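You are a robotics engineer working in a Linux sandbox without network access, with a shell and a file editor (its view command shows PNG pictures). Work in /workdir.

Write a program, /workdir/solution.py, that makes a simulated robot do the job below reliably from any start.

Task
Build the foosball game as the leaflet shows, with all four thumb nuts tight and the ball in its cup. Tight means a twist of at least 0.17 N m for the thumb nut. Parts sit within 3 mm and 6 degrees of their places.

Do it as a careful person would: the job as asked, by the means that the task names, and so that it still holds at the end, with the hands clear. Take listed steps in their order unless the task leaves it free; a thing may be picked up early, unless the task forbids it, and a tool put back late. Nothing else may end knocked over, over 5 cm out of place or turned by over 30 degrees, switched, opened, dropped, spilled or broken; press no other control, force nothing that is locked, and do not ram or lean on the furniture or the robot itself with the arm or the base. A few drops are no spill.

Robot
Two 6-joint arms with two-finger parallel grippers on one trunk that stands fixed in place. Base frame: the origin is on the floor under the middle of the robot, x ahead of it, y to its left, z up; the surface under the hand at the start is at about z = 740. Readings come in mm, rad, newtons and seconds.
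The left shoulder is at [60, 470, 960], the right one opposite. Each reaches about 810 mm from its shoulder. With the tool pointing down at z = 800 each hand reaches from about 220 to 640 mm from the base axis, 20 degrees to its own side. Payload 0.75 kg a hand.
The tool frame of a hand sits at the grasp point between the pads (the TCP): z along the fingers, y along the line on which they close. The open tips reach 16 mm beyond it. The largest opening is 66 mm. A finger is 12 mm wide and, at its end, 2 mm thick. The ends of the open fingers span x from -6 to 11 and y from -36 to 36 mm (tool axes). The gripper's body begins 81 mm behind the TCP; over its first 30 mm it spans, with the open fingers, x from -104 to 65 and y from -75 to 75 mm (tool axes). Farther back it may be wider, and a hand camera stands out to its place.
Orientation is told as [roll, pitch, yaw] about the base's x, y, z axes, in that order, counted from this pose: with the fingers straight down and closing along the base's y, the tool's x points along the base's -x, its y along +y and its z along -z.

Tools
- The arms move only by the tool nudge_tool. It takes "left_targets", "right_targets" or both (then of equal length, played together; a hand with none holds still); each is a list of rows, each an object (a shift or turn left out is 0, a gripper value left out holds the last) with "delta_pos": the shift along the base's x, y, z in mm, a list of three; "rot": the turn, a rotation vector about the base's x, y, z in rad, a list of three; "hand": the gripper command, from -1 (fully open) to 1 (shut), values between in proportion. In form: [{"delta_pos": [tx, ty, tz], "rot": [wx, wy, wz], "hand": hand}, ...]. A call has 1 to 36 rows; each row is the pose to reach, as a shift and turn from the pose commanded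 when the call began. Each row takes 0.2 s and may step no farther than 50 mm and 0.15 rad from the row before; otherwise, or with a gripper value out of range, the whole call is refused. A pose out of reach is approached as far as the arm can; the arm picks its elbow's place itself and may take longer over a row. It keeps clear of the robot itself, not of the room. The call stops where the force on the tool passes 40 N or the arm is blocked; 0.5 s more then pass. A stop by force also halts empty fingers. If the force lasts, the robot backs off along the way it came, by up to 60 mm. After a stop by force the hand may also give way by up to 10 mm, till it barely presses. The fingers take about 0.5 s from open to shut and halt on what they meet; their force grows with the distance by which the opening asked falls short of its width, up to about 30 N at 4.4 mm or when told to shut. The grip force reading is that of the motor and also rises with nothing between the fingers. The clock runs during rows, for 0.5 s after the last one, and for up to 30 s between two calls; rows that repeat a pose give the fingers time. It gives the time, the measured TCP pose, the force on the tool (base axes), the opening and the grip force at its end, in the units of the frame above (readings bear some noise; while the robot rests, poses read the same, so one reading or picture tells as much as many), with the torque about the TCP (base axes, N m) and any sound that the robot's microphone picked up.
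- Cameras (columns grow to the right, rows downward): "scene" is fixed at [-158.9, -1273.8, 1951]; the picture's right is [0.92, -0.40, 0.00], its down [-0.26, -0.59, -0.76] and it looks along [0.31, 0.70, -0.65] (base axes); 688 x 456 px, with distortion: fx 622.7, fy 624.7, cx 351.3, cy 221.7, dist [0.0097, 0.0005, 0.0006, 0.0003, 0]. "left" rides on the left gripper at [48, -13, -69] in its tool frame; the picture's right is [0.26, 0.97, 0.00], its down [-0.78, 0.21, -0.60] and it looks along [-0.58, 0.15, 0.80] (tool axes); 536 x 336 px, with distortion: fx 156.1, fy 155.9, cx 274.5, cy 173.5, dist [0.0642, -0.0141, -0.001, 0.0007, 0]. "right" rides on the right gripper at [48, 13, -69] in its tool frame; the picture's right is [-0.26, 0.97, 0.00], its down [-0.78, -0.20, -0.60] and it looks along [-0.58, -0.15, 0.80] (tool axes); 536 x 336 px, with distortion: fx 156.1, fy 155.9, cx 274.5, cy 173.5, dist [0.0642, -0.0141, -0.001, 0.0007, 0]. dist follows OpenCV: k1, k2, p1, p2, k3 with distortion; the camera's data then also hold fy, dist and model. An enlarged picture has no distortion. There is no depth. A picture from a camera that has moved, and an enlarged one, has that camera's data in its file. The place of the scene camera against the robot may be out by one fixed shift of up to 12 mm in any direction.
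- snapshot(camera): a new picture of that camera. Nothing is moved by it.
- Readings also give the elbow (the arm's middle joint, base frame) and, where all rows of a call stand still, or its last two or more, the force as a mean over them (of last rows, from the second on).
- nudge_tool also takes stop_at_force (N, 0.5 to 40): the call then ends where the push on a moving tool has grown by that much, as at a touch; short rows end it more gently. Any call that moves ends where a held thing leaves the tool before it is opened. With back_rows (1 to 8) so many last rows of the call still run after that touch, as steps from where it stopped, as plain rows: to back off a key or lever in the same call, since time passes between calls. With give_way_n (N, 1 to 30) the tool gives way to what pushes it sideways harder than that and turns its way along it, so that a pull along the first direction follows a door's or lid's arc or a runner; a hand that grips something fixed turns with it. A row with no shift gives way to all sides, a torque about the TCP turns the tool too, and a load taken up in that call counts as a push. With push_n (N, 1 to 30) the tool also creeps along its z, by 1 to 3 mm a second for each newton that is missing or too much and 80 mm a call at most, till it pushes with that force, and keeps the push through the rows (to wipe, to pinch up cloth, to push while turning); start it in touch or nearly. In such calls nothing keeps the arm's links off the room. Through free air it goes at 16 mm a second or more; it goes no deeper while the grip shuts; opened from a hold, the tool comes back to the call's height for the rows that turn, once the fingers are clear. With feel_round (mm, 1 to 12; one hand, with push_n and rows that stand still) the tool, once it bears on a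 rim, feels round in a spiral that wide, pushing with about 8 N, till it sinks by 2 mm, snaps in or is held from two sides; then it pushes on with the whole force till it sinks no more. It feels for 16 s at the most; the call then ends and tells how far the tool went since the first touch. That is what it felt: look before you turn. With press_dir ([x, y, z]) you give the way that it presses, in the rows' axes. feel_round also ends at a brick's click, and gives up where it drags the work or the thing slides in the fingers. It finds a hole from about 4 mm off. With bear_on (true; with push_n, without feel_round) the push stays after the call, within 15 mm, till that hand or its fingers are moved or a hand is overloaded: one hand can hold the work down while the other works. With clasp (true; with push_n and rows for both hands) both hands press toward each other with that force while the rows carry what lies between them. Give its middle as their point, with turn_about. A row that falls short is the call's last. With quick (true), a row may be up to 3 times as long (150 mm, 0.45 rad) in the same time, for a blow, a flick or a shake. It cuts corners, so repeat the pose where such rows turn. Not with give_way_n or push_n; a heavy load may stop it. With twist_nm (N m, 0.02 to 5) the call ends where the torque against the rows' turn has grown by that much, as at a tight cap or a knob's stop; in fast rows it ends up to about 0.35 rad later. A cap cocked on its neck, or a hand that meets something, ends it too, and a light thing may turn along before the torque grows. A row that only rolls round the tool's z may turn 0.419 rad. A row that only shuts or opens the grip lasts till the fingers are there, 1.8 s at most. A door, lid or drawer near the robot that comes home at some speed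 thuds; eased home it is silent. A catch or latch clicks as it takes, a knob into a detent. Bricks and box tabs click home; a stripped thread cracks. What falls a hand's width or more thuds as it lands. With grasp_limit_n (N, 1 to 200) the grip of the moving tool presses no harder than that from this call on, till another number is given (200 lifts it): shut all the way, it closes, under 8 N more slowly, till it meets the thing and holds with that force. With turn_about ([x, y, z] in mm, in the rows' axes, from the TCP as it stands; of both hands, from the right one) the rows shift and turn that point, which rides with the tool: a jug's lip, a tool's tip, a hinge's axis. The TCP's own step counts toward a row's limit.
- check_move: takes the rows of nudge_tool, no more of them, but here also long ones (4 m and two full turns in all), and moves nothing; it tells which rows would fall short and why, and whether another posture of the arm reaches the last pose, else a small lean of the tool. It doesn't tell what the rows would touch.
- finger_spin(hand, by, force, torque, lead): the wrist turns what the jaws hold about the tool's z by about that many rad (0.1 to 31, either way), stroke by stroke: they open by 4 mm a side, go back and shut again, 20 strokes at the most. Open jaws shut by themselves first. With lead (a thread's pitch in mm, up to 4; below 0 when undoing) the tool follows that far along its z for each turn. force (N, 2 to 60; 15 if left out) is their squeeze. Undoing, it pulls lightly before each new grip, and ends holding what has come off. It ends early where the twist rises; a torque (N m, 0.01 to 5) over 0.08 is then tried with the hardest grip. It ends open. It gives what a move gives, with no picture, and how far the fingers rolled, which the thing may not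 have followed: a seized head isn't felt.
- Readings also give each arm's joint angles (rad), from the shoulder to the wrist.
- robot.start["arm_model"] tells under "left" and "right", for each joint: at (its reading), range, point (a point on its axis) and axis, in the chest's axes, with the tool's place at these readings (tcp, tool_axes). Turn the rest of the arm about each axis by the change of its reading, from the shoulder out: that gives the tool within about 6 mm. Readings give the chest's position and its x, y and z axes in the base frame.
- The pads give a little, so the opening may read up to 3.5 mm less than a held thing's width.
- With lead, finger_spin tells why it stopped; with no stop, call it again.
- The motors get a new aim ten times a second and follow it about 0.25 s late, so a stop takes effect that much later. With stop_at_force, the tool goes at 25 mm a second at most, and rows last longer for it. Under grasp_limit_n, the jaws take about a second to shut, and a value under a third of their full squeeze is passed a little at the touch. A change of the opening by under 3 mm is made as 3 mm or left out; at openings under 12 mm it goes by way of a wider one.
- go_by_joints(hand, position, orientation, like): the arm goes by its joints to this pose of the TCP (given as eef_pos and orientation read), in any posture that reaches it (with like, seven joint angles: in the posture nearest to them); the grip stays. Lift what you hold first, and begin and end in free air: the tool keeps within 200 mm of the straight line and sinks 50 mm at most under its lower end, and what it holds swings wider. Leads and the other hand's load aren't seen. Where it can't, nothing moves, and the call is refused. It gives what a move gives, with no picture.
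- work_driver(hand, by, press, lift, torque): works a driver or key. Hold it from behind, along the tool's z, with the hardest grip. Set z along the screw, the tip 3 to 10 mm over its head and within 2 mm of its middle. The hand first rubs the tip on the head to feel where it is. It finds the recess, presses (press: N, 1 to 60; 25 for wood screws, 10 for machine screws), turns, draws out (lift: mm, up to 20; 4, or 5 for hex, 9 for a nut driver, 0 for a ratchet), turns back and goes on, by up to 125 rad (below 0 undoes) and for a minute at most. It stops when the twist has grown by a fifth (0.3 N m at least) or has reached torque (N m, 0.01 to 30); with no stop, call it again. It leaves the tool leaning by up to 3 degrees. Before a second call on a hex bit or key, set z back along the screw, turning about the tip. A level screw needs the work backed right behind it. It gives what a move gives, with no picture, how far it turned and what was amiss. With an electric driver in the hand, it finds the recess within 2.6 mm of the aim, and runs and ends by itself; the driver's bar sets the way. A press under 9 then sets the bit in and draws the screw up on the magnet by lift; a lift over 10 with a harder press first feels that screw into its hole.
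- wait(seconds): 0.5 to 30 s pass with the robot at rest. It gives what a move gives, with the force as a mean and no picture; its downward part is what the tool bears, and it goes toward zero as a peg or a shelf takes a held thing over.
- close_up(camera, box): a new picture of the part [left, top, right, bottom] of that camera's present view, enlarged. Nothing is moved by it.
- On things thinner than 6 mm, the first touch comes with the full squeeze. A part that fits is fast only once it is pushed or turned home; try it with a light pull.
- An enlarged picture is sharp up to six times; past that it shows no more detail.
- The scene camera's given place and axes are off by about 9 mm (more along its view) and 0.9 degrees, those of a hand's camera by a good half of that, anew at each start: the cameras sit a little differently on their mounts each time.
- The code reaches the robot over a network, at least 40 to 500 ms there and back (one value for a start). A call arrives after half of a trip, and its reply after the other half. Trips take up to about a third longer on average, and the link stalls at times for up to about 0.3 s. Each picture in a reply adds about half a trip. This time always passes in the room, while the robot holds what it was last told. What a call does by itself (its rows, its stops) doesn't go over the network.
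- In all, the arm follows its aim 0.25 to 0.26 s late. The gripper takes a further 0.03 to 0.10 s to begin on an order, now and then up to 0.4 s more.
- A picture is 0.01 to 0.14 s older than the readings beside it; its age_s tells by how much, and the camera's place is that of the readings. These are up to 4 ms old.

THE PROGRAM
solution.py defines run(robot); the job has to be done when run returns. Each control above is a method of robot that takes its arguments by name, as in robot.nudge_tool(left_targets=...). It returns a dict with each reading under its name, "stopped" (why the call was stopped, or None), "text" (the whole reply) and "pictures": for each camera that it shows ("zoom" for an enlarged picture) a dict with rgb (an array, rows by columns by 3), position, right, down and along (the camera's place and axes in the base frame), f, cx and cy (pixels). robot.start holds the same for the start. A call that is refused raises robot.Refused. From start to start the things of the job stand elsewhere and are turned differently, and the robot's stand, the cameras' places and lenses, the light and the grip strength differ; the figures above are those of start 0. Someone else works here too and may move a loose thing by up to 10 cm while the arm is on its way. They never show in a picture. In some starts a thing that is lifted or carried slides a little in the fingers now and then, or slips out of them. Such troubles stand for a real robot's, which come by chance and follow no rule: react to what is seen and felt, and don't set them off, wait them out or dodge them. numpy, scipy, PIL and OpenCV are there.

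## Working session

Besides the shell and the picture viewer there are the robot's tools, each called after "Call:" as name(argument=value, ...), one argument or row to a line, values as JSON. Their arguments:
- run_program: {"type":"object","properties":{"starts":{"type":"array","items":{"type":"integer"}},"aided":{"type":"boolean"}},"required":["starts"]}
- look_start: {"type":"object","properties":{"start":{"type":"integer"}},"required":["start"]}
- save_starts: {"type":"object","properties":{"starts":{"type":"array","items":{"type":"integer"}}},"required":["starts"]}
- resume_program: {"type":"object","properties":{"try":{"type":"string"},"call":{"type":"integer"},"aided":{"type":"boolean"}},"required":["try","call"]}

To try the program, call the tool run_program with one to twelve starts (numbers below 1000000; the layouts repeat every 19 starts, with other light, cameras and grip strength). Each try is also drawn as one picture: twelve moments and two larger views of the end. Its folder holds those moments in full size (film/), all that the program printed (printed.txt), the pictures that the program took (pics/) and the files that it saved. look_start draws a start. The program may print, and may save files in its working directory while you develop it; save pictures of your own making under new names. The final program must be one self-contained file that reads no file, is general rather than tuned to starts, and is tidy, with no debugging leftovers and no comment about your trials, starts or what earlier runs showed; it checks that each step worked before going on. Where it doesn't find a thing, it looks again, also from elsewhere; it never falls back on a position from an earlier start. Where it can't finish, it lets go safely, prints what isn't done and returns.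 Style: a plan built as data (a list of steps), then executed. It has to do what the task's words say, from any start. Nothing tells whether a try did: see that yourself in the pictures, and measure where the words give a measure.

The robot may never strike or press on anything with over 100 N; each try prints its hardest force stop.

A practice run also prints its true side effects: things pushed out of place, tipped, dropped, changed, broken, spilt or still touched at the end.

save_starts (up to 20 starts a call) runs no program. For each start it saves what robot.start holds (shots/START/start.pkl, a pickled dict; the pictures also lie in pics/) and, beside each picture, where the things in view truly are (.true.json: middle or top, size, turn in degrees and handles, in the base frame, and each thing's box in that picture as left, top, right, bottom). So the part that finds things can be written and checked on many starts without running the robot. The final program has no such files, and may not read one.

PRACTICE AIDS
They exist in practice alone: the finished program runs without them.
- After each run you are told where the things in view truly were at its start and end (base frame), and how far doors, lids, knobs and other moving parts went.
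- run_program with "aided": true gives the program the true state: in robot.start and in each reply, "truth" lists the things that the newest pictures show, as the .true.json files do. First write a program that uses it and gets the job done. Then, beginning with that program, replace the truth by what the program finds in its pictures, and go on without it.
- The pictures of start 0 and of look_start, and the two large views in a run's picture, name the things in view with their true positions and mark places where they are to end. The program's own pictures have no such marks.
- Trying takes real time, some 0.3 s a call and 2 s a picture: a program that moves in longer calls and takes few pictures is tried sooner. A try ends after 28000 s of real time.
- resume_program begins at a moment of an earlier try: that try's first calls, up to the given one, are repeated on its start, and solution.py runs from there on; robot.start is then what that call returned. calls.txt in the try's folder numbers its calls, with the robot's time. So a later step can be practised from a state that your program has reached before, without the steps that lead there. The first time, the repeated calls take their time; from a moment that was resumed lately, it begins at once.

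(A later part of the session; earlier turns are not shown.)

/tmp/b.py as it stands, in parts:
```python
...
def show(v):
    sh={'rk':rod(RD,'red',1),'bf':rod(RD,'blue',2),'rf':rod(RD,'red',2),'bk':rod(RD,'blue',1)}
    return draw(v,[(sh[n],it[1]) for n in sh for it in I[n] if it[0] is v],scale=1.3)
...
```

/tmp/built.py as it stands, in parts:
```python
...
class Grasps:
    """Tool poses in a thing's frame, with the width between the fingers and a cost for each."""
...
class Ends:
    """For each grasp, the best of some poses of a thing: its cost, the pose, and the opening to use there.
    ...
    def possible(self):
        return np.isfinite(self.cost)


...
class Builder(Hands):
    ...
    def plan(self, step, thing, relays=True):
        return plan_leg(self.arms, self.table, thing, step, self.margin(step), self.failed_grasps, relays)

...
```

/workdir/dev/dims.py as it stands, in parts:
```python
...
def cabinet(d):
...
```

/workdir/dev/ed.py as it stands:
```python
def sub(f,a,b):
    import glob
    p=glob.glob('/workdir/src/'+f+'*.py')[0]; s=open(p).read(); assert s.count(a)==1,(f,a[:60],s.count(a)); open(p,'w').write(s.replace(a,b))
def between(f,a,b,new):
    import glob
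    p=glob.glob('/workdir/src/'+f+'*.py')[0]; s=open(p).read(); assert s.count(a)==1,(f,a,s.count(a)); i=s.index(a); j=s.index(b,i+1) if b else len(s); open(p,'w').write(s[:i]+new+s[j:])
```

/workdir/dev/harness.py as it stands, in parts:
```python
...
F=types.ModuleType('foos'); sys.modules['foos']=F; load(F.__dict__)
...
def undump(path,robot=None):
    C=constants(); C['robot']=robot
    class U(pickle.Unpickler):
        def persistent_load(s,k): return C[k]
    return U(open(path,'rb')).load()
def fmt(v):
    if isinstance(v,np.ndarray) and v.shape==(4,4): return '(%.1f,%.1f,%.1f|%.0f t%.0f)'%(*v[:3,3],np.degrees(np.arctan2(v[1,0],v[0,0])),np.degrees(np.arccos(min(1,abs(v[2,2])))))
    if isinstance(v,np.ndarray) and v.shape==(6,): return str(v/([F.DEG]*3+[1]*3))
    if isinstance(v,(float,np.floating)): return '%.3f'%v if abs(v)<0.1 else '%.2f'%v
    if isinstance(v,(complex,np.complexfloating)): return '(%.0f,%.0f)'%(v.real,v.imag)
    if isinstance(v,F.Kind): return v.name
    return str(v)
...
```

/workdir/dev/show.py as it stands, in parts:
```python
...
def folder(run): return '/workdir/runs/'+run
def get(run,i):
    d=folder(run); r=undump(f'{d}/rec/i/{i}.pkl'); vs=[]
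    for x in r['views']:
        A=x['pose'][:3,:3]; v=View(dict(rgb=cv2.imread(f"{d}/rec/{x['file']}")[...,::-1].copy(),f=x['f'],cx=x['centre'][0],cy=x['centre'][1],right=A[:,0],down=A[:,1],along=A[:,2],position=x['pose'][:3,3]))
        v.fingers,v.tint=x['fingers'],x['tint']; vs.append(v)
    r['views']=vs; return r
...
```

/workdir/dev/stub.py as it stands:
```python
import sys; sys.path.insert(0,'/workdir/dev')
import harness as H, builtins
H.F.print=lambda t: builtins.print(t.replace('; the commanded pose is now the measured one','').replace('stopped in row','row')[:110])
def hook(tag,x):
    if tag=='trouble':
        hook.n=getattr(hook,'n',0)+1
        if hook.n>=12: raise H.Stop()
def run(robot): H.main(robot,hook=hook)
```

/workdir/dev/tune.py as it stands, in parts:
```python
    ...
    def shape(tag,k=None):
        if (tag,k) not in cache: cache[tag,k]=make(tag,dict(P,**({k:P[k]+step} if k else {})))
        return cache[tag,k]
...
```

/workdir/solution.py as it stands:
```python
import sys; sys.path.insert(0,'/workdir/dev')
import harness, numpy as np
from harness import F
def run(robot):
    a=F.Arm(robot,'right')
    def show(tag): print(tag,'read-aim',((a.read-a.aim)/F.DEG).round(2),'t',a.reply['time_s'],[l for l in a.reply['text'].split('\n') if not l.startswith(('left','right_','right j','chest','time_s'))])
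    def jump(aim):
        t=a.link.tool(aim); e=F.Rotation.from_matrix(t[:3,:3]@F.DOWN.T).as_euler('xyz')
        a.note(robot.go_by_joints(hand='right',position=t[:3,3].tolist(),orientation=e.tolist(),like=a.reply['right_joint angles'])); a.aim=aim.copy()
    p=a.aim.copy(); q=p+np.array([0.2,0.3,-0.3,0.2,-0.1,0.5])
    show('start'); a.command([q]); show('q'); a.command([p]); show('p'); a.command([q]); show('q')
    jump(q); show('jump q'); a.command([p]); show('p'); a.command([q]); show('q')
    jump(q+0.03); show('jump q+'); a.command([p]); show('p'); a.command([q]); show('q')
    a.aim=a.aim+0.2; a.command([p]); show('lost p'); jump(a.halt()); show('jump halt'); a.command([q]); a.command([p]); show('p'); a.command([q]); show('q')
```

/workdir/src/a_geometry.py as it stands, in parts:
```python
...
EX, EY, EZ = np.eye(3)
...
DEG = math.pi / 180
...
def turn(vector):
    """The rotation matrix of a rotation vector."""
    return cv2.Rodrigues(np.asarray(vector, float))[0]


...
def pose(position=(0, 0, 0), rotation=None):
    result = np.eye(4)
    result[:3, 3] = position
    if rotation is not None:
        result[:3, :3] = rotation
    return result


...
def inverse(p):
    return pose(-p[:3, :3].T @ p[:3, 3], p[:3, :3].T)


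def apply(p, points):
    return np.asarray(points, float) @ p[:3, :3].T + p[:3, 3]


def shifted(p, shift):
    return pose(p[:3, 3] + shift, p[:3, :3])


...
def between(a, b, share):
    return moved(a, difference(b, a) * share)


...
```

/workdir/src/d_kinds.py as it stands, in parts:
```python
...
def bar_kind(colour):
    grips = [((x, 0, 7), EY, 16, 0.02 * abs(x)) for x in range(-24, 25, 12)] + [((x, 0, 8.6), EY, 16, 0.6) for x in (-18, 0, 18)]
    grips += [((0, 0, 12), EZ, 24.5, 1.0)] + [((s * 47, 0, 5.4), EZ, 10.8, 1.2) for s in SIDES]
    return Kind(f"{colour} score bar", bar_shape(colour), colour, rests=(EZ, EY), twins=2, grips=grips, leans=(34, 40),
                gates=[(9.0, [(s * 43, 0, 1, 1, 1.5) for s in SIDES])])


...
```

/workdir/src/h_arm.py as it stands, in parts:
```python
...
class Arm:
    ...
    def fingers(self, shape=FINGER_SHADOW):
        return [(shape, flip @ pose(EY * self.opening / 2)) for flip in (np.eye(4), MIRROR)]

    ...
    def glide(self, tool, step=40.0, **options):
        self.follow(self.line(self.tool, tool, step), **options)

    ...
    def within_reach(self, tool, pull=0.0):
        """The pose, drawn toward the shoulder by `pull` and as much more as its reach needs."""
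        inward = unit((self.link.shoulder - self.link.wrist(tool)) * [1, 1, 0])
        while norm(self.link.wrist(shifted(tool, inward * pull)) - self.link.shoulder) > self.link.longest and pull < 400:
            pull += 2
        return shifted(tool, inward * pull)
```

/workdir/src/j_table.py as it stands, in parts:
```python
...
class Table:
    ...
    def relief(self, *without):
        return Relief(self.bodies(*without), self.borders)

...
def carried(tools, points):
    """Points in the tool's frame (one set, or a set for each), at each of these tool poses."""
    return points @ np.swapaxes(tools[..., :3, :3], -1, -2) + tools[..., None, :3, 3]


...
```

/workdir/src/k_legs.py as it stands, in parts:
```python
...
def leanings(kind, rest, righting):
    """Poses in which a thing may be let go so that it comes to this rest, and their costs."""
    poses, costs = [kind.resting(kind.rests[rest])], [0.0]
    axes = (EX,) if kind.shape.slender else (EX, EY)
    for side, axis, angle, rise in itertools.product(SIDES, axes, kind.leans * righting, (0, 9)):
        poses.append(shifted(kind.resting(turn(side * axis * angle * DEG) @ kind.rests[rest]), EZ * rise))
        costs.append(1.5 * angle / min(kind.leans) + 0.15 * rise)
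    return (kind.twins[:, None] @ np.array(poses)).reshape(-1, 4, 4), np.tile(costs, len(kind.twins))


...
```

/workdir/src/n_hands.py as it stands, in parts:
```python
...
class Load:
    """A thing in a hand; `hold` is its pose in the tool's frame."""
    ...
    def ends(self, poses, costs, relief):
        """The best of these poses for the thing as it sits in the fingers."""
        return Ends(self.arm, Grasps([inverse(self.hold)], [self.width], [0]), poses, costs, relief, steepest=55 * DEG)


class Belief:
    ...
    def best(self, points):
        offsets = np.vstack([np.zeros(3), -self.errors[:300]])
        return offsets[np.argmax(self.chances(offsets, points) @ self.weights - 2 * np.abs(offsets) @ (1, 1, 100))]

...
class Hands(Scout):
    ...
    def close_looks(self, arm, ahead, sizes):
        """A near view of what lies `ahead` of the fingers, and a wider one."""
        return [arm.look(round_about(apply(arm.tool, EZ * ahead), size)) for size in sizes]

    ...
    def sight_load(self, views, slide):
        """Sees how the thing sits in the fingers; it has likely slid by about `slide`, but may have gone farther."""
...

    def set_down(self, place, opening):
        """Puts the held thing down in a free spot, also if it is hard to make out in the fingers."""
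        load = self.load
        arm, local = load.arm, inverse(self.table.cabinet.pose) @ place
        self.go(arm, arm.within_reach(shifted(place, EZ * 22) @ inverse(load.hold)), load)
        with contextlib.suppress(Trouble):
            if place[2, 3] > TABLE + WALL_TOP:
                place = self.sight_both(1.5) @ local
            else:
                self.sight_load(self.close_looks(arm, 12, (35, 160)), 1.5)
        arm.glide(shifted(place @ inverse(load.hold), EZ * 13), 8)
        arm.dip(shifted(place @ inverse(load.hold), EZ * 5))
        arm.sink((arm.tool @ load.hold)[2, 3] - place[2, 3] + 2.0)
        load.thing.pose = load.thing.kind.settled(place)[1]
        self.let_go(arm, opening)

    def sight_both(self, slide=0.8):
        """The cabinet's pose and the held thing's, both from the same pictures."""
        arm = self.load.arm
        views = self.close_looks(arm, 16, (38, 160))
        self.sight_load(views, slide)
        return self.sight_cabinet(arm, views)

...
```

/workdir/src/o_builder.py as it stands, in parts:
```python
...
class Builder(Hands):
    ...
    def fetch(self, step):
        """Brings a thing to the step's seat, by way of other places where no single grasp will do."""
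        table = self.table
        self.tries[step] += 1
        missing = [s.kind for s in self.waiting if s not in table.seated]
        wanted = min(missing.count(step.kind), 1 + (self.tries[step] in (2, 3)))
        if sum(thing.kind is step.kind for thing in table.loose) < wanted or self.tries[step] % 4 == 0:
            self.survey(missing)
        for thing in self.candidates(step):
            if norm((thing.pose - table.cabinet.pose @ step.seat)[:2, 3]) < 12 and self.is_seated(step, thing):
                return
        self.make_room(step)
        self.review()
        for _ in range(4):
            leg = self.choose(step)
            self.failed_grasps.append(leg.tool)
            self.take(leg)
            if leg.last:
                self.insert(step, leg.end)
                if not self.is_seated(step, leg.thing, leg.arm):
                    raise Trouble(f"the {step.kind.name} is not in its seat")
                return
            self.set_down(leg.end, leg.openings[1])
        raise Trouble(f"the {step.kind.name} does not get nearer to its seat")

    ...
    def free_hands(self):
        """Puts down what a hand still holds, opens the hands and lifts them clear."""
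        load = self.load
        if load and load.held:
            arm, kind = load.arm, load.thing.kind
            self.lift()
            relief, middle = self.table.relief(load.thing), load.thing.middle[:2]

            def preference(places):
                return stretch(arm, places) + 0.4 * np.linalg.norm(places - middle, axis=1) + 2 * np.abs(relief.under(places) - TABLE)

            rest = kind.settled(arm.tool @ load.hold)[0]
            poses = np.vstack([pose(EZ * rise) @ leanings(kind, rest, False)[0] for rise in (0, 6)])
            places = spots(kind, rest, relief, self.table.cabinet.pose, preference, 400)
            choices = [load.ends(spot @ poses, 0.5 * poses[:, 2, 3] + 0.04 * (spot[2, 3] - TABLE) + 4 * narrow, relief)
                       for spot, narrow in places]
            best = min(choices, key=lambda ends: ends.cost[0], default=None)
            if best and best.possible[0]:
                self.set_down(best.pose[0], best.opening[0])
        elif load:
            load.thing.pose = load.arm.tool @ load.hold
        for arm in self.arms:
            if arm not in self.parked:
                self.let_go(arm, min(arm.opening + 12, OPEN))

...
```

```bash
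cd /workdir; python3 - <<'E'
exec(open('/workdir/dev/ed.py').read())
sub('n_','''        return Ends(self.arm, Grasps([inverse(self.hold)], [self.width], [0]), poses, costs, relief, steepest=55 * DEG)
''','''        return Ends(self.arm, Grasps([inverse(self.hold)], [self.width], [0]), poses, costs, relief, steepest=STEEPEST_RIGHTING)

    def feasible(self, place, grasp, relief):
        """A pose that was planned for this grasp, or as like it as the hand can make it now that the thing sits otherwise."""
        corners, askew = self.thing.kind.shape.corners, place @ grasp @ self.hold
        poses = np.array([pose(place[:3, 3], between(place, askew, share)[:3, :3]) for share in (0, 0.3, 0.6, 1)])
        poses[:, 2, 3] += apply(place, corners)[:, 2].min() - carried(poses, corners)[..., 2].min(1)
        ends = self.ends(poses, 4.0 * np.arange(len(poses)), relief)
        return ends.pose[0] if ends.possible[0] else poses[-1]
''')
between('n_','    def set_down(self, place, opening):','        arm.glide(shifted(place @ inverse(load.hold), EZ * 13), 8)','''    def set_down(self, place, grasp, opening):
        """Puts the held thing down in a free spot, also if it is hard to make out in the fingers."""
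        load, table = self.load, self.table
        arm, local = load.arm, inverse(table.cabinet.pose) @ place
        tool = load.feasible(place, grasp, table.relief(load.thing)) @ inverse(load.hold)
        self.go(arm, arm.within_reach(shifted(tool, EZ * 22)), load)
        with contextlib.suppress(Trouble):
            if place[2, 3] > TABLE + WALL_TOP:
                place = self.sight_both(1.5) @ local
            else:
                self.sight_load(self.close_looks(arm, 12, (35, 160)), 1.5)
        place = load.feasible(place, grasp, table.relief(load.thing))
''')
sub('o_','self.set_down(leg.end, leg.openings[1])','self.set_down(leg.end, leg.grasp, leg.openings[1])')
sub('o_','self.set_down(best.pose[0], best.opening[0])','self.set_down(best.pose[0], inverse(load.hold), best.opening[0])')
sub('d_','leans=(34, 40),','leans=(20, 27, 34, 40),')
sub('k_','costs.append(1.5 * angle / min(kind.leans) + 0.15 * rise)','costs.append(1.5 * (angle / min(kind.leans)) ** 2 + 0.15 * rise)')
E
grep -n 'def between' -A4 src/a_geometry.py
cat > /tmp/t15.py <<'E'
import sys; sys.argv=['x']; exec(open('/workdir/dev/show.py').read().split("if __name__")[0])
F.record=lambda *a,**k:None
run='049_start34'; cks=sorted(int(x.split('ck')[-1][:-4]) for x in glob.glob(folder(run)+'/ck*')); print(cks)
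b=undump(folder(run)+'/ck%d.pkl'%[c for c in cks if c<1120][-1]); T=b.table; T.borders=NO_BORDERS
bar=[t for t in T.loose if t.kind is BARS['blue']][0]; step=[s for s in PLAN if s.kind is bar.kind][0]
for i in (314,320,325,331,343):
    bar.pose=get(run,i)['bodies'][0][1]; t0=time.time(); leg=b.plan(step,bar)
    print(i,fmt(bar.pose),'cost %.1f'%leg.cost,leg.width,'tool',fmt(leg.tool),'cant %.0f'%(np.degrees(np.arccos(abs(leg.taking[2,2])))),'end',fmt(leg.end),fmt(leg.end@leg.grasp),'%.0fs'%(time.time()-t0))
    load=Load(leg.arm,bar,leg.width)
    for err in (0,8,-8,16,-16):
        load.hold=inverse(leg.grasp)@pose(rotation=turn(EX*err*DEG)); p=load.feasible(leg.end,leg.grasp,T.relief(bar)); print('   ',err,fmt(p),fmt(p@inverse(load.hold)),end='')
    print()
E
python3 /tmp/t15.py
```

```text
91:def between(a, b, share):
92-    return moved(a, difference(b, a) * share)
93-
94-
95-def yaw_of(p):
[61, 160, 224, 265, 305, 344, 384, 436, 510, 645, 781, 932, 1070, 1112, 1326, 1363]
314 (579.0,-355.5,751.1|-1 t86) cost 18.1 24.5 tool (581.6,-368.1,758.2|179 t4) cant nan end (452.0,-406.0,753.5|165 t34) (449.4,-405.2,767.9|-15 t56) 4s
    0 (452.0,-406.0,753.5|165 t34) (449.4,-405.2,767.9|-15 t56)    8 (452.0,-406.0,754.4|165 t42) (449.4,-405.2,768.8|-15 t56)    -8 (452.0,-406.0,753.5|165 t34) (449.9,-403.3,767.7|-15 t48)    16 (452.0,-406.0,755.1|165 t50) (449.4,-405.2,769.6|-15 t56)    -16 (452.0,-406.0,753.5|165 t34) (450.4,-401.4,767.3|-15 t40)
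320 (453.0,-398.3,752.2|165 t82) cost 18.1 10.8 tool (497.3,-403.7,759.9|-15 t8) cant nan end (452.0,-406.0,753.5|-180 t34) (496.3,-409.2,762.4|0 t56) 6s
    0 (452.0,-406.0,753.5|-180 t34) (496.3,-409.2,762.4|0 t56)    8 (452.0,-406.0,754.4|-180 t42) (496.3,-409.2,763.3|0 t56)    -8 (452.0,-406.0,753.5|-180 t34) (496.3,-408.0,762.8|0 t48)    16 (452.0,-406.0,755.1|-180 t50) (496.3,-409.2,764.1|0 t56)    -16 (452.0,-406.0,753.5|-180 t34) (496.3,-406.6,763.1|0 t40)
325 (452.2,-415.7,751.8|1 t86) cost 17.8 24.5 tool (455.2,-428.2,758.8|-179 t4) cant nan end (452.0,-406.0,753.5|-180 t34) (449.3,-405.9,767.9|0 t56) 5s
    0 (452.0,-406.0,753.5|-180 t34) (449.3,-405.9,767.9|0 t56)    8 (452.0,-406.0,754.4|-180 t42) (449.3,-405.9,768.8|0 t56)    -8 (452.0,-406.0,753.5|-180 t34) (449.3,-403.9,767.7|0 t48)    16 (452.0,-406.0,755.1|-180 t50) (449.3,-405.9,769.6|0 t56)    -16 (452.0,-406.0,753.5|-180 t34) (449.3,-402.0,767.3|0 t40)
331 (437.6,-405.1,751.5|-179 t87) cost 17.8 24.5 tool (434.6,-392.7,758.8|1 t3) cant 0 end (438.0,-413.0,753.5|-180 t34) (435.3,-412.9,767.9|0 t56) 5s
    0 (438.0,-413.0,753.5|-180 t34) (435.3,-412.9,767.9|0 t56)    8 (438.0,-413.0,754.4|-180 t42) (435.3,-412.9,768.8|0 t56)    -8 (438.0,-413.0,753.5|-180 t34) (435.3,-410.9,767.7|0 t48)    16 (438.0,-413.0,755.1|-180 t50) (435.3,-412.9,769.6|0 t56)    -16 (438.0,-413.0,753.5|-180 t34) (435.3,-409.0,767.3|0 t40)
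343 (437.3,-422.6,751.9|1 t85) cost 17.8 24.5 tool (440.2,-435.2,758.9|-179 t5) cant 0 end (452.0,-406.0,753.5|-180 t34) (449.3,-405.9,767.9|0 t56) 5s
    0 (452.0,-406.0,753.5|-180 t34) (449.3,-405.9,767.9|0 t56)    8 (452.0,-406.0,754.4|-180 t42) (449.3,-405.9,768.8|0 t56)    -8 (452.0,-406.0,753.5|-180 t34) (449.3,-403.9,767.7|0 t48)    16 (452.0,-406.0,755.1|-180 t50) (449.3,-405.9,769.6|0 t56)    -16 (452.0,-406.0,753.5|-180 t34) (449.3,-402.0,767.3|0 t40)/tmp/t15.py:8: RuntimeWarning: invalid value encountered in arccos
  print(i,fmt(bar.pose),'cost %.1f'%leg.cost,leg.width,'tool',fmt(leg.tool),'cant %.0f'%(np.degrees(np.arccos(abs(leg.taking[2,2])))),'end',fmt(leg.end),fmt(leg.end@leg.grasp),'%.0fs'%(time.time()-t0))
```

```bash
cd /workdir; python3 - <<'E'
exec(open('/workdir/dev/ed.py').read())
sub('d_','leans=(20, 27, 34, 40),','leans=(34, 40),')
sub('k_','costs.append(1.5 * (angle / min(kind.leans)) ** 2 + 0.15 * rise)','costs.append(1.5 + 0.3 * (angle - min(kind.leans)) + 0.15 * rise)')
E
python3 /tmp/t15.py 2>/dev/null | grep cost; rm -rf /tmp/src_056; cp -r src /tmp/src_056; cp dev/stub.py solution.py
```

```text
314 (579.0,-355.5,751.1|-1 t86) cost 15.2 24.5 tool (581.6,-368.1,758.2|179 t4) cant nan end (452.0,-406.0,753.5|165 t34) (449.4,-405.2,767.9|-15 t56) 5s
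320 (453.0,-398.3,752.2|165 t82) cost 15.2 10.8 tool (497.3,-403.7,759.9|-15 t8) cant nan end (452.0,-406.0,753.5|-180 t34) (496.3,-409.2,762.4|0 t56) 6s
325 (452.2,-415.7,751.8|1 t86) cost 15.0 24.5 tool (455.2,-428.2,758.8|-179 t4) cant nan end (452.0,-406.0,753.5|-180 t34) (449.3,-405.9,767.9|0 t56) 6s
331 (437.6,-405.1,751.5|-179 t87) cost 15.0 24.5 tool (434.6,-392.7,758.8|1 t3) cant 0 end (438.0,-413.0,753.5|-180 t34) (435.3,-412.9,767.9|0 t56) 6s
343 (437.3,-422.6,751.9|1 t85) cost 15.0 24.5 tool (440.2,-435.2,758.9|-179 t5) cant 0 end (452.0,-406.0,753.5|-180 t34) (449.3,-405.9,767.9|0 t56) 6s
```

Call:
run_program(
  starts=[45,50,51,52,53,54,55,56,57,58,61,63],
)

```text
start 45: the program ran to its end; ended at 2432 s after 1500 calls; force stops 0; side effects: none; picture: runs/056_start45/film.png
truly, at the start (base frame, mm): foosball cabinet middle [420.0, -17.0, 791.0], turned -90.0 degrees; red keeper rod middle [370.0, 399.0, 787.0], turned -93.0 degrees; blue forward rod middle [413.0, 343.0, 787.0], turned 87.0 degrees; red forward rod middle [364.0, 294.0, 787.0], turned -93.0 degrees; blue keeper rod middle [407.0, 238.0, 787.0], turned 87.0 degrees; side rail middle [400.0, -243.0, 762.0], turned 0.0 degrees; goal middle [378.0, -340.0, 773.0], turned -90.0 degrees; red score bar middle [442.0, -373.0, 760.0], turned 0.0 degrees; side rail middle [422.0, -275.0, 762.0], turned 0.0 degrees; goal middle [378.0, -406.0, 773.0], turned -90.0 degrees; blue score bar middle [488.0, -373.0, 760.0], turned 0.0 degrees; yellow ball middle [535.0, -370.0, 758.0], turned -90.0 degrees; thumb nut middle [272.0, -342.0, 756.0], turned -90.0 degrees; thumb nut middle [273.0, -454.0, 748.0], turned 11.0 degrees; thumb nut middle [533.0, -438.0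, 756.0], turned 117.0 degrees; thumb nut middle [312.0, -362.0, 756.0], turned 71.0 degrees
truly, at the end (base frame, mm): foosball cabinet middle [350.0, -54.0, 791.0], turned -83.0 degrees; red keeper rod middle [332.0, 48.0, 803.0], turned -83.0 degrees; blue forward rod middle [383.0, -13.0, 803.0], turned 97.0 degrees; red forward rod middle [346.0, -87.0, 803.0], turned -83.0 degrees; blue keeper rod middle [399.0, -155.0, 803.0], turned 97.0 degrees; side rail middle [442.0, -43.0, 828.0], turned 96.0 degrees; goal middle [381.0, -203.0, 789.0], turned -83.0 degrees; red score bar middle [347.0, 87.0, 834.0], turned -83.0 degrees; side rail middle [286.0, -60.0, 828.0], turned -83.0 degrees; goal middle [347.0, 99.0, 789.0], turned 96.0 degrees; blue score bar middle [379.0, -192.0, 834.0], turned 97.0 degrees; yellow ball middle [214.0, -34.0, 749.0], turned -2.0 degrees; thumb nut middle [277.0, 8.0, 842.0], turned 87.0 degrees; thumb nut middle [434.0, 26.0, 842.0], turned -20.0 degrees; thumb nut middle [450.0, -113.0, 842.0], turned -21.0 degrees; thumb nut middle [293.0, -131.0, 842.0], turned 68.0 degrees
ball in its cup: the ball can't be seated as it is held
ball in its cup: no hand can bring a ball to its seat
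ball in its cup: no hand can bring a ball to its seat
ball in its cup: no hand can bring a ball to its seat
ball in its cup: no hand can bring a ball to its seat
ball in its cup: no hand can bring a ball to its seat
ball in its cup: no hand can bring a ball to its seat
ball in its cup: no hand can bring a ball to its seat
ball in its cup: no hand can bring a ball to its seat
left: ['ball in its cup']
done 14
calls 1500 t 2432 cpu 264

start 50: the program ran to its end; ended at 2686 s after 1642 calls; force stops 0; side effects: none; picture: runs/056_start50/film.png
truly, at the start (base frame, mm): foosball cabinet middle [572.0, 112.0, 791.0], turned -10.0 degrees; red keeper rod middle [528.0, 564.0, 787.0], turned -90.0 degrees; blue forward rod middle [575.0, 511.0, 787.0], turned 90.0 degrees; red forward rod middle [529.0, 459.0, 787.0], turned -90.0 degrees; blue keeper rod middle [576.0, 406.0, 787.0], turned 90.0 degrees; side rail middle [558.0, -83.0, 762.0], turned 1.0 degrees; goal middle [537.0, -181.0, 773.0], turned -89.0 degrees; red score bar middle [601.0, -213.0, 760.0], turned 1.0 degrees; side rail middle [558.0, -127.0, 762.0], turned 1.0 degrees; goal middle [538.0, -247.0, 773.0], turned -89.0 degrees; blue score bar middle [647.0, -212.0, 760.0], turned 1.0 degrees; yellow ball middle [694.0, -209.0, 758.0], turned -89.0 degrees; thumb nut middle [612.0, -304.0, 748.0], turned -1.0 degrees; thumb nut middle [413.0, -304.0, 748.0], turned -124.0 degrees; thumb nut middle [415.0, -213.0, 756.0], turned -150.0 degrees; thumb nut middle [525.0, -299.0, 748.0], turned 95.0 degrees
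truly, at the end (base frame, mm): foosball cabinet middle [443.0, 199.0, 791.0], turned 89.0 degrees; red keeper rod middle [450.0, 92.0, 803.0], turned 88.0 degrees; blue forward rod middle [406.0, 164.0, 803.0], turned -92.0 degrees; red forward rod middle [454.0, 232.0, 803.0], turned 88.0 degrees; blue keeper rod middle [409.0, 303.0, 803.0], turned -92.0 degrees; side rail middle [508.0, 197.0, 828.0], turned 89.0 degrees; goal middle [426.0, 48.0, 789.0], turned -92.0 degrees; red score bar middle [425.0, 58.0, 834.0], turned -92.0 degrees; side rail middle [350.0, 202.0, 828.0], turned -91.0 degrees; goal middle [433.0, 351.0, 789.0], turned 89.0 degrees; blue score bar middle [433.0, 341.0, 834.0], turned -92.0 degrees; yellow ball middle [527.0, 198.0, 807.0], turned -147.0 degrees; thumb nut middle [352.0, 272.0, 842.0], turned -29.0 degrees; thumb nut middle [510.0, 267.0, 842.0], turned -127.0 degrees; thumb nut middle [506.0, 127.0, 842.0], turned -49.0 degrees; thumb nut middle [348.0, 132.0, 842.0], turned -107.0 degrees
rail on the plain side: the rail does not sit in the fingers as it should
ball in its cup: the ball would not go in
left: []
done 15
calls 1642 t 2686 cpu 348

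start 51: the program ran to its end; ended at 2812 s after 1532 calls; force stops 0; side effects: none; picture: runs/056_start51/film.png
truly, at the start (base frame, mm): foosball cabinet middle [466.0, -43.0, 791.0], turned -172.0 degrees; red keeper rod middle [403.0, 372.0, 787.0], turned -77.0 degrees; blue forward rod middle [460.0, 331.0, 787.0], turned 103.0 degrees; red forward rod middle [427.0, 269.0, 787.0], turned -77.0 degrees; blue keeper rod middle [484.0, 228.0, 787.0], turned 103.0 degrees; side rail middle [481.0, -280.0, 762.0], turned -3.0 degrees; goal middle [454.0, -375.0, 773.0], turned -93.0 degrees; red score bar middle [516.0, -412.0, 760.0], turned -3.0 degrees; side rail middle [479.0, -324.0, 762.0], turned -3.0 degrees; goal middle [460.0, -434.0, 773.0], turned 2.0 degrees; blue score bar middle [562.0, -414.0, 760.0], turned -3.0 degrees; yellow ball middle [408.0, -499.0, 749.0], turned 95.0 degrees; thumb nut middle [348.0, -372.0, 756.0], turned -93.0 degrees; thumb nut middle [342.0, -469.0, 756.0], turned -58.0 degrees; thumb nut middle [393.0, -374.0, 756.0], turned -93.0 degrees; thumb nut middle [406.0, -441.0, 756.0], turned 77.0 degrees
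truly, at the end (base frame, mm): foosball cabinet middle [394.0, -132.0, 791.0], turned 178.0 degrees; red keeper rod middle [501.0, -125.0, 803.0], turned 178.0 degrees; blue forward rod middle [429.0, -168.0, 803.0], turned -2.0 degrees; red forward rod middle [361.0, -121.0, 803.0], turned 178.0 degrees; blue keeper rod middle [290.0, -165.0, 803.0], turned -2.0 degrees; side rail middle [392.0, -224.0, 828.0], turned -2.0 degrees; goal middle [242.0, -141.0, 789.0], turned -2.0 degrees; red score bar middle [534.0, -149.0, 834.0], turned 178.0 degrees; side rail middle [395.0, -66.0, 828.0], turned 178.0 degrees; goal middle [545.0, -150.0, 789.0], turned -2.0 degrees; blue score bar middle [253.0, -141.0, 834.0], turned -1.0 degrees; yellow ball middle [396.0, -48.0, 807.0], turned 144.0 degrees; thumb nut middle [461.0, -226.0, 842.0], turned -80.0 degrees; thumb nut middle [321.0, -222.0, 842.0], turned -103.0 degrees; thumb nut middle [326.0, -64.0, 842.0], turned -124.0 degrees; thumb nut middle [466.0, -68.0, 842.0], turned -85.0 degrees
goal at the red end: the goal is not in its seat
goal at the red end: the goal would not go in
left: []
done 15
calls 1532 t 2811 cpu 271

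start 52: the program ran to its end; ended at 2590 s after 1553 calls; force stops 0; side effects: none; picture: runs/056_start52/film.png
truly, at the start (base frame, mm): foosball cabinet middle [507.0, -42.0, 791.0], turned 2.0 degrees; red keeper rod middle [467.0, 424.0, 787.0], turned -109.0 degrees; blue forward rod middle [493.0, 359.0, 787.0], turned 71.0 degrees; red forward rod middle [433.0, 325.0, 787.0], turned -109.0 degrees; blue keeper rod middle [459.0, 260.0, 787.0], turned 71.0 degrees; side rail middle [450.0, -193.0, 762.0], turned 0.0 degrees; goal middle [428.0, -290.0, 773.0], turned -90.0 degrees; red score bar middle [492.0, -323.0, 760.0], turned 0.0 degrees; side rail middle [450.0, -237.0, 762.0], turned 0.0 degrees; goal middle [428.0, -356.0, 773.0], turned -90.0 degrees; blue score bar middle [538.0, -323.0, 760.0], turned 0.0 degrees; yellow ball middle [569.0, -404.0, 749.0], turned 161.0 degrees; thumb nut middle [314.0, -310.0, 756.0], turned -152.0 degrees; thumb nut middle [314.0, -414.0, 751.0], turned -5.0 degrees; thumb nut middle [367.0, -292.0, 756.0], turned -90.0 degrees; thumb nut middle [367.0, -348.0, 756.0], turned -90.0 degrees
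truly, at the end (base frame, mm): foosball cabinet middle [327.0, 29.0, 791.0], turned -91.0 degrees; red keeper rod middle [322.0, 135.0, 803.0], turned -91.0 degrees; blue forward rod middle [364.0, 65.0, 803.0], turned 89.0 degrees; red forward rod middle [317.0, -4.0, 803.0], turned -91.0 degrees; blue keeper rod middle [362.0, -78.0, 803.0], turned 89.0 degrees; side rail middle [419.0, 27.0, 828.0], turned 89.0 degrees; goal middle [344.0, 180.0, 789.0], turned 89.0 degrees; red score bar middle [345.0, 170.0, 834.0], turned -92.0 degrees; side rail middle [261.0, 30.0, 828.0], turned -91.0 degrees; goal middle [337.0, -123.0, 789.0], turned -92.0 degrees; blue score bar middle [336.0, -113.0, 834.0], turned -91.0 degrees; yellow ball middle [243.0, 31.0, 807.0], turned 68.0 degrees; thumb nut middle [260.0, -39.0, 842.0], turned 46.0 degrees; thumb nut middle [421.0, 97.0, 842.0], turned 48.0 degrees; thumb nut middle [418.0, -43.0, 842.0], turned -166.0 degrees; thumb nut middle [263.0, 101.0, 842.0], turned 166.0 degrees
nut at the red end, plain side: the thumb nut would not go in
left: []
done 15
calls 1553 t 2589 cpu 549

start 53: the program ran to its end; ended at 3960 s after 2283 calls; force stops 0; side effects: none; picture: runs/056_start53/film.png
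truly, at the start (base frame, mm): foosball cabinet middle [480.0, 50.0, 791.0], turned 0.0 degrees; red keeper rod middle [450.0, 500.0, 787.0], turned -98.0 degrees; blue forward rod middle [489.0, 441.0, 787.0], turned 82.0 degrees; red forward rod middle [436.0, 396.0, 787.0], turned -98.0 degrees; blue keeper rod middle [474.0, 337.0, 787.0], turned 82.0 degrees; side rail middle [450.0, -143.0, 762.0], turned 0.0 degrees; goal middle [428.0, -240.0, 773.0], turned -90.0 degrees; red score bar middle [483.0, -336.0, 760.0], turned -177.0 degrees; side rail middle [450.0, -187.0, 762.0], turned 0.0 degrees; goal middle [428.0, -306.0, 773.0], turned -90.0 degrees; blue score bar middle [580.0, -367.0, 748.0], turned 87.0 degrees; yellow ball middle [585.0, -270.0, 758.0], turned -90.0 degrees; thumb nut middle [368.0, -352.0, 748.0], turned -158.0 degrees; thumb nut middle [548.0, -265.0, 756.0], turned 175.0 degrees; thumb nut middle [494.0, -250.0, 756.0], turned 101.0 degrees; thumb nut middle [309.0, -352.0, 748.0], turned 94.0 degrees
truly, at the end (base frame, mm): foosball cabinet middle [403.0, -1.0, 791.0], turned -179.0 degrees; red keeper rod middle [505.0, 11.0, 803.0], turned -179.0 degrees; blue forward rod middle [437.0, -38.0, 803.0], turned 1.0 degrees; red forward rod middle [365.0, 8.0, 803.0], turned -179.0 degrees; blue keeper rod middle [297.0, -39.0, 803.0], turned 1.0 degrees; side rail middle [404.0, -94.0, 828.0], turned -179.0 degrees; goal middle [251.0, -18.0, 789.0], turned 1.0 degrees; red score bar middle [544.0, -11.0, 834.0], turned -179.0 degrees; side rail middle [401.0, 64.0, 828.0], turned 1.0 degrees; goal middle [554.0, -11.0, 789.0], turned 1.0 degrees; blue score bar middle [262.0, -16.0, 834.0], turned 1.0 degrees; thumb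 nut middle [334.0, -95.0, 842.0], turned -75.0 degrees; thumb nut middle [474.0, -92.0, 842.0], turned 155.0 degrees; thumb nut middle [471.0, 66.0, 842.0], turned -29.0 degrees; thumb nut middle [331.0, 63.0, 842.0], turned -68.0 degrees; rod board middle [462.0, 420.0, 769.0], turned -98.0 degrees
goal at the blue end: the goal is not in its seat
rail on the plain side: the goal has left its seat
goal at the blue end: the goal is not as it was
blue score bar: the blue score bar does not get nearer to its seat
left: []
done 15
calls 2283 t 3959 cpu 519

start 54: the program ran to its end; ended at 2744 s after 1754 calls; force stops 0; side effects: none; picture: runs/056_start54/film.png
truly, at the start (base frame, mm): foosball cabinet middle [566.0, 140.0, 791.0], turned -90.0 degrees; red keeper rod middle [559.0, 558.0, 787.0], turned -96.0 degrees; blue forward rod middle [599.0, 500.0, 787.0], turned 84.0 degrees; red forward rod middle [547.0, 453.0, 787.0], turned -96.0 degrees; blue keeper rod middle [587.0, 395.0, 787.0], turned 84.0 degrees; side rail middle [577.0, -92.0, 762.0], turned -5.0 degrees; goal middle [546.0, -187.0, 773.0], turned -95.0 degrees; red score bar middle [607.0, -226.0, 760.0], turned -5.0 degrees; side rail middle [573.0, -136.0, 762.0], turned -5.0 degrees; goal middle [522.0, -296.0, 771.0], turned -176.0 degrees; blue score bar middle [686.0, -275.0, 760.0], turned -47.0 degrees; yellow ball middle [535.0, -226.0, 757.0], turned 95.0 degrees; thumb nut middle [466.0, -173.0, 756.0], turned -46.0 degrees; thumb nut middle [435.0, -235.0, 756.0], turned -95.0 degrees; thumb nut middle [408.0, -292.0, 748.0], turned 54.0 degrees; thumb nut middle [480.0, -239.0, 756.0], turned -95.0 degrees
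truly, at the end (base frame, mm): foosball cabinet middle [423.0, 146.0, 791.0], turned -91.0 degrees; red keeper rod middle [415.0, 250.0, 803.0], turned -91.0 degrees; blue forward rod middle [460.0, 182.0, 803.0], turned 90.0 degrees; red forward rod middle [415.0, 112.0, 803.0], turned -90.0 degrees; blue keeper rod middle [458.0, 39.0, 803.0], turned 89.0 degrees; side rail middle [515.0, 144.0, 828.0], turned 89.0 degrees; goal middle [435.0, -6.0, 789.0], turned -91.0 degrees; red score bar middle [439.0, 286.0, 834.0], turned -91.0 degrees; side rail middle [358.0, 147.0, 828.0], turned 90.0 degrees; goal middle [438.0, 297.0, 789.0], turned 89.0 degrees; blue score bar middle [435.0, 4.0, 834.0], turned -91.0 degrees; yellow ball middle [339.0, 148.0, 807.0], turned -75.0 degrees; thumb nut middle [515.0, 75.0, 842.0], turned 155.0 degrees; thumb nut middle [516.0, 215.0, 842.0], turned -178.0 degrees; thumb nut middle [358.0, 216.0, 842.0], turned 66.0 degrees; thumb nut middle [357.0, 76.0, 842.0], turned 130.0 degrees
goal at the red end: the goal is not as it was
goal at the blue end: the right hand is held up
ball in its cup: the ball does not sit in the fingers as it should
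ball in its cup: the ball can't be seated as it is held
ball in its cup: no hand can bring a ball to its seat
left: []
done 15
calls 1754 t 2743 cpu 327

start 55: the program ran to its end; ended at 3949 s after 2166 calls; force stops 0; side effects: mg nut2 on the floor; picture: runs/056_start55/film.png
truly, at the start (base frame, mm): foosball cabinet middle [530.0, 100.0, 791.0], turned 3.0 degrees; red keeper rod middle [512.0, 481.0, 787.0], turned -79.0 degrees; blue forward rod middle [568.0, 438.0, 787.0], turned 101.0 degrees; red forward rod middle [533.0, 378.0, 787.0], turned -79.0 degrees; blue keeper rod middle [588.0, 335.0, 787.0], turned 101.0 degrees; side rail middle [502.0, -135.0, 760.0], turned 4.0 degrees; goal middle [516.0, -240.0, 773.0], turned -93.0 degrees; red score bar middle [577.0, -277.0, 760.0], turned -3.0 degrees; side rail middle [541.0, -189.0, 762.0], turned -3.0 degrees; goal middle [511.0, -306.0, 773.0], turned -93.0 degrees; blue score bar middle [623.0, -280.0, 760.0], turned -3.0 degrees; yellow ball middle [670.0, -280.0, 758.0], turned -93.0 degrees; thumb nut middle [410.0, -236.0, 756.0], turned -93.0 degrees; thumb nut middle [406.0, -292.0, 756.0], turned -93.0 degrees; thumb nut middle [422.0, -344.0, 750.0], turned -105.0 degrees; thumb nut middle [451.0, -294.0, 756.0], turned -93.0 degrees
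truly, at the end (base frame, mm): 
nut at the red end, cup's side: the thumb nut is not in its seat
nut at the red end, cup's side: the thumb nut is not as it was
nut at the red end, cup's side: the thumb nut is not where it was
nut at the red end, cup's side: the thumb nut is not where it was
nut at the blue end, plain side: the thumb nut is not where it was
nut at the blue end, plain side: the thumb nut is not where it was
nut at the blue end, plain side: no hand can bring a thumb nut to its seat
nut at the blue end, plain side: no hand can bring a thumb nut to its seat
nut at the blue end, plain side: no hand can bring a thumb nut to its seat
nut at the blue end, plain side: no hand can bring a thumb nut to its seat
nut at the blue end, plain side: no hand can bring a thumb nut to its seat
nut at the blue end, plain side: no hand can bring a thumb nut to its seat
stopped
done 11
calls 2166 t 3949 cpu 893

start 56: the program ran to its end; ended at 2422 s after 1586 calls; force stops 0; side effects: none; picture: runs/056_start56/film.png
truly, at the start (base frame, mm): foosball cabinet middle [515.0, -34.0, 791.0], turned -21.0 degrees; red keeper rod middle [451.0, 368.0, 787.0], turned -78.0 degrees; blue forward rod middle [507.0, 326.0, 787.0], turned 102.0 degrees; red forward rod middle [473.0, 265.0, 787.0], turned -78.0 degrees; blue keeper rod middle [529.0, 223.0, 787.0], turned 102.0 degrees; side rail middle [494.0, -237.0, 762.0], turned 4.0 degrees; goal middle [478.0, -335.0, 773.0], turned -86.0 degrees; red score bar middle [544.0, -364.0, 760.0], turned 4.0 degrees; side rail middle [497.0, -281.0, 762.0], turned 4.0 degrees; goal middle [482.0, -401.0, 773.0], turned -86.0 degrees; blue score bar middle [590.0, -361.0, 760.0], turned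 4.0 degrees; yellow ball middle [645.0, -386.0, 757.0], turned 160.0 degrees; thumb nut middle [370.0, -463.0, 751.0], turned 10.0 degrees; thumb nut middle [376.0, -400.0, 756.0], turned -86.0 degrees; thumb nut middle [360.0, -364.0, 756.0], turned 2.0 degrees; thumb nut middle [421.0, -397.0, 756.0], turned -86.0 degrees
truly, at the end (base frame, mm): foosball cabinet middle [379.0, -45.0, 791.0], turned -85.0 degrees; red keeper rod middle [361.0, 60.0, 803.0], turned -85.0 degrees; blue forward rod middle [413.0, -9.0, 803.0], turned 95.0 degrees; red forward rod middle [374.0, -83.0, 803.0], turned -85.0 degrees; blue keeper rod middle [425.0, -146.0, 803.0], turned 95.0 degrees; side rail middle [471.0, -36.0, 828.0], turned 95.0 degrees; goal middle [379.0, 106.0, 789.0], turned 95.0 degrees; red score bar middle [380.0, 96.0, 834.0], turned 95.0 degrees; side rail middle [314.0, -51.0, 828.0], turned -85.0 degrees; goal middle [405.0, -196.0, 789.0], turned -85.0 degrees; blue score bar middle [404.0, -184.0, 834.0], turned 95.0 degrees; yellow ball middle [294.0, -53.0, 807.0], turned -142.0 degrees; thumb nut middle [465.0, 33.0, 842.0], turned 78.0 degrees; thumb nut middle [320.0, -121.0, 842.0], turned 140.0 degrees; thumb nut middle [477.0, -107.0, 842.0], turned 162.0 degrees; thumb nut middle [307.0, 18.0, 842.0], turned -167.0 degrees
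red keeper rod: the left arm was stopped: row 6 (left hand): the held thing left the tool
nut at the blue end, cup's side: the thumb nut is not as it was
nut at the red end, plain side: the thumb nut would not go in
left: []
done 15
calls 1586 t 2421 cpu 513

start 57: the program ran to its end; ended at 3329 s after 2057 calls; force stops 0; side effects: none; picture: runs/056_start57/film.png
truly, at the start (base frame, mm): foosball cabinet middle [446.0, -6.0, 791.0], turned -179.0 degrees; red keeper rod middle [369.0, 383.0, 787.0], turned -90.0 degrees; blue forward rod middle [403.0, 444.0, 771.0], turned -79.0 degrees; red forward rod middle [369.0, 278.0, 787.0], turned -90.0 degrees; blue keeper rod middle [415.0, 225.0, 787.0], turned 90.0 degrees; side rail middle [468.0, -196.0, 746.0], turned 1.0 degrees; goal middle [378.0, -340.0, 773.0], turned -90.0 degrees; red score bar middle [442.0, -373.0, 760.0], turned 0.0 degrees; side rail middle [400.0, -287.0, 762.0], turned 0.0 degrees; goal middle [378.0, -406.0, 773.0], turned -90.0 degrees; blue score bar middle [488.0, -373.0, 760.0], turned 0.0 degrees; yellow ball middle [535.0, -370.0, 758.0], turned -90.0 degrees; thumb nut middle [308.0, -450.0, 750.0], turned -9.0 degrees; thumb nut middle [272.0, -398.0, 756.0], turned -90.0 degrees; thumb nut middle [317.0, -342.0, 756.0], turned -90.0 degrees; thumb nut middle [543.0, -448.0, 751.0], turned 123.0 degrees
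truly, at the end (base frame, mm): foosball cabinet middle [364.0, -113.0, 791.0], turned 180.0 degrees; red keeper rod middle [467.0, -104.0, 803.0], turned 180.0 degrees; blue forward rod middle [400.0, -150.0, 803.0], turned 0.0 degrees; red forward rod middle [331.0, -103.0, 803.0], turned 180.0 degrees; blue keeper rod middle [260.0, -150.0, 803.0], turned 0.0 degrees; side rail middle [365.0, -49.0, 828.0], turned 180.0 degrees; goal middle [213.0, -126.0, 789.0], turned 180.0 degrees; red score bar middle [506.0, -127.0, 834.0], turned 0.0 degrees; side rail middle [364.0, -206.0, 828.0], turned 180.0 degrees; goal middle [516.0, -127.0, 789.0], turned 0.0 degrees; blue score bar middle [224.0, -126.0, 834.0], turned 0.0 degrees; yellow ball middle [363.0, -28.0, 807.0], turned 169.0 degrees; thumb nut middle [294.0, -48.0, 842.0], turned -74.0 degrees; thumb nut middle [294.0, -206.0, 842.0], turned 120.0 degrees; thumb nut middle [434.0, -206.0, 842.0], turned -54.0 degrees; thumb nut middle [434.0, -48.0, 842.0], turned -156.0 degrees
goal at the red end: the goal is not in its seat
red forward rod: the left arm was stopped: row 5 (left hand): the held thing left the tool
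rail on the plain side: the rail can't be seated as it is held
rail on the cup's side: the right arm was stopped: row 2 (right hand): the held thing left the tool
rail on the cup's side: the rail would not go in
rail on the cup's side: the rail is not in its seat
left: []
done 15
calls 2057 t 3329 cpu 442

start 58: the program ran to its end; ended at 3140 s after 1898 calls; force stops 0; side effects: none; picture: runs/056_start58/film.png
truly, at the start (base frame, mm): foosball cabinet middle [466.0, 2.0, 791.0], turned -16.0 degrees; red keeper rod middle [447.0, 438.0, 787.0], turned -92.0 degrees; blue forward rod middle [492.0, 384.0, 787.0], turned 88.0 degrees; red forward rod middle [444.0, 333.0, 787.0], turned -92.0 degrees; blue keeper rod middle [489.0, 279.0, 787.0], turned 88.0 degrees; side rail middle [490.0, -183.0, 762.0], turned -4.0 degrees; goal middle [428.0, -290.0, 773.0], turned -90.0 degrees; red score bar middle [492.0, -323.0, 760.0], turned 0.0 degrees; side rail middle [450.0, -237.0, 762.0], turned 0.0 degrees; goal middle [428.0, -356.0, 773.0], turned -90.0 degrees; blue score bar middle [538.0, -323.0, 760.0], turned 0.0 degrees; yellow ball middle [568.0, -306.0, 757.0], turned 86.0 degrees; thumb nut middle [322.0, -371.0, 756.0], turned 109.0 degrees; thumb nut middle [592.0, -385.0, 756.0], turned 148.0 degrees; thumb nut middle [263.0, -248.0, 751.0], turned 100.0 degrees; thumb nut middle [416.0, -404.0, 748.0], turned 68.0 degrees
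truly, at the end (base frame, mm): foosball cabinet middle [410.0, 22.0, 791.0], turned -53.0 degrees; red keeper rod middle [338.0, 101.0, 803.0], turned -53.0 degrees; blue forward rod middle [417.0, 74.0, 803.0], turned 127.0 degrees; red forward rod middle [423.0, -9.0, 803.0], turned -53.0 degrees; blue keeper rod middle [504.0, -40.0, 803.0], turned 127.0 degrees; side rail middle [483.0, 79.0, 828.0], turned -53.0 degrees; goal middle [329.0, 152.0, 789.0], turned 127.0 degrees; red score bar middle [336.0, 143.0, 834.0], turned 128.0 degrees; side rail middle [358.0, -17.0, 828.0], turned 127.0 degrees; goal middle [512.0, -90.0, 789.0], turned -53.0 degrees; blue score bar middle [506.0, -81.0, 834.0], turned -52.0 degrees; yellow ball middle [343.0, -29.0, 807.0], turned -139.0 degrees; thumb nut middle [315.0, 38.0, 842.0], turned -37.0 degrees; thumb nut middle [400.0, -73.0, 842.0], turned 145.0 degrees; thumb nut middle [441.0, 134.0, 842.0], turned -133.0 degrees; thumb nut middle [526.0, 23.0, 842.0], turned 95.0 degrees
nut at the red end, plain side: the nut does not get tight
red keeper rod: the red keeper rod can't be brought to the middle
red keeper rod: the red keeper rod can't be brought to the middle
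left: []
done 15
calls 1898 t 3139 cpu 435

start 61: the program ran to its end; ended at 1966 s after 1384 calls; force stops 0; side effects: none; picture: runs/056_start61/film.png
truly, at the start (base frame, mm): foosball cabinet middle [482.0, -52.0, 791.0], turned 170.0 degrees; red keeper rod middle [418.0, 365.0, 787.0], turned -89.0 degrees; blue forward rod middle [396.0, 435.0, 771.0], turned -94.0 degrees; red forward rod middle [419.0, 260.0, 787.0], turned -89.0 degrees; blue keeper rod middle [466.0, 207.0, 787.0], turned 91.0 degrees; side rail middle [450.0, -243.0, 762.0], turned 0.0 degrees; goal middle [428.0, -340.0, 773.0], turned -90.0 degrees; red score bar middle [570.0, -451.0, 759.0], turned 1.0 degrees; side rail middle [450.0, -287.0, 762.0], turned 0.0 degrees; goal middle [428.0, -406.0, 773.0], turned -90.0 degrees; blue score bar middle [538.0, -373.0, 760.0], turned 0.0 degrees; yellow ball middle [495.0, -363.0, 757.0], turned -124.0 degrees; thumb nut middle [322.0, -342.0, 756.0], turned -90.0 degrees; thumb nut middle [322.0, -398.0, 756.0], turned -90.0 degrees; thumb nut middle [367.0, -342.0, 756.0], turned -90.0 degrees; thumb nut middle [307.0, -453.0, 748.0], turned -43.0 degrees
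truly, at the end (base frame, mm): foosball cabinet middle [388.0, -118.0, 791.0], turned -178.0 degrees; red keeper rod middle [494.0, -105.0, 803.0], turned -178.0 degrees; blue forward rod middle [427.0, -153.0, 803.0], turned 2.0 degrees; red forward rod middle [355.0, -109.0, 803.0], turned -178.0 degrees; blue keeper rod middle [282.0, -159.0, 803.0], turned 2.0 degrees; side rail middle [387.0, -53.0, 828.0], turned 2.0 degrees; goal middle [541.0, -126.0, 789.0], turned 2.0 degrees; red score bar middle [530.0, -126.0, 834.0], turned -177.0 degrees; side rail middle [393.0, -210.0, 828.0], turned 2.0 degrees; goal middle [237.0, -137.0, 789.0], turned -178.0 degrees; blue score bar middle [248.0, -137.0, 834.0], turned 2.0 degrees; yellow ball middle [385.0, -33.0, 807.0], turned -163.0 degrees; thumb nut middle [456.0, -50.0, 842.0], turned -110.0 degrees; thumb nut middle [462.0, -208.0, 842.0], turned -129.0 degrees; thumb nut middle [316.0, -56.0, 842.0], turned -121.0 degrees; thumb nut middle [322.0, -213.0, 842.0], turned -135.0 degrees
left: []
done 15
calls 1384 t 1965 cpu 244

start 63: the program ran to its end; ended at 2273 s after 1596 calls; force stops 0; side effects: none; picture: runs/056_start63/film.png
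truly, at the start (base frame, mm): foosball cabinet middle [439.0, 52.0, 791.0], turned 8.0 degrees; red keeper rod middle [366.0, 433.0, 787.0], turned -96.0 degrees; blue forward rod middle [407.0, 375.0, 787.0], turned 84.0 degrees; red forward rod middle [356.0, 328.0, 787.0], turned -96.0 degrees; blue keeper rod middle [397.0, 271.0, 787.0], turned 84.0 degrees; side rail middle [424.0, -192.0, 762.0], turned 179.0 degrees; goal middle [378.0, -290.0, 773.0], turned -90.0 degrees; red score bar middle [442.0, -323.0, 760.0], turned 0.0 degrees; side rail middle [400.0, -237.0, 762.0], turned 0.0 degrees; goal middle [391.0, -410.0, 770.0], turned 165.0 degrees; blue score bar middle [526.0, -351.0, 760.0], turned 78.0 degrees; yellow ball middle [531.0, -403.0, 749.0], turned -42.0 degrees; thumb nut middle [296.0, -284.0, 756.0], turned 31.0 degrees; thumb nut middle [272.0, -348.0, 756.0], turned -90.0 degrees; thumb nut middle [360.0, -336.0, 756.0], turned -50.0 degrees; thumb nut middle [331.0, -388.0, 756.0], turned 48.0 degrees
truly, at the end (base frame, mm): foosball cabinet middle [382.0, -46.0, 791.0], turned 0.0 degrees; red keeper rod middle [279.0, -56.0, 803.0], turned 0.0 degrees; blue forward rod middle [350.0, -10.0, 803.0], turned 180.0 degrees; red forward rod middle [419.0, -56.0, 803.0], turned 0.0 degrees; blue keeper rod middle [489.0, -11.0, 803.0], turned 180.0 degrees; side rail middle [383.0, 46.0, 828.0], turned 0.0 degrees; goal middle [231.0, -33.0, 789.0], turned 180.0 degrees; red score bar middle [242.0, -32.0, 834.0], turned -180.0 degrees; side rail middle [383.0, -112.0, 828.0], turned -1.0 degrees; goal middle [534.0, -34.0, 789.0], turned 0.0 degrees; blue score bar middle [524.0, -33.0, 834.0], turned 0.0 degrees; yellow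 ball middle [380.0, -131.0, 807.0], turned 142.0 degrees; thumb nut middle [452.0, -112.0, 842.0], turned 15.0 degrees; thumb nut middle [453.0, 46.0, 842.0], turned 11.0 degrees; thumb nut middle [312.0, -111.0, 842.0], turned -134.0 degrees; thumb nut middle [313.0, 47.0, 842.0], turned -73.0 degrees
rail on the plain side: no hand can bring a rail to its seat
left: []
done 15
calls 1596 t 2273 cpu 310
```

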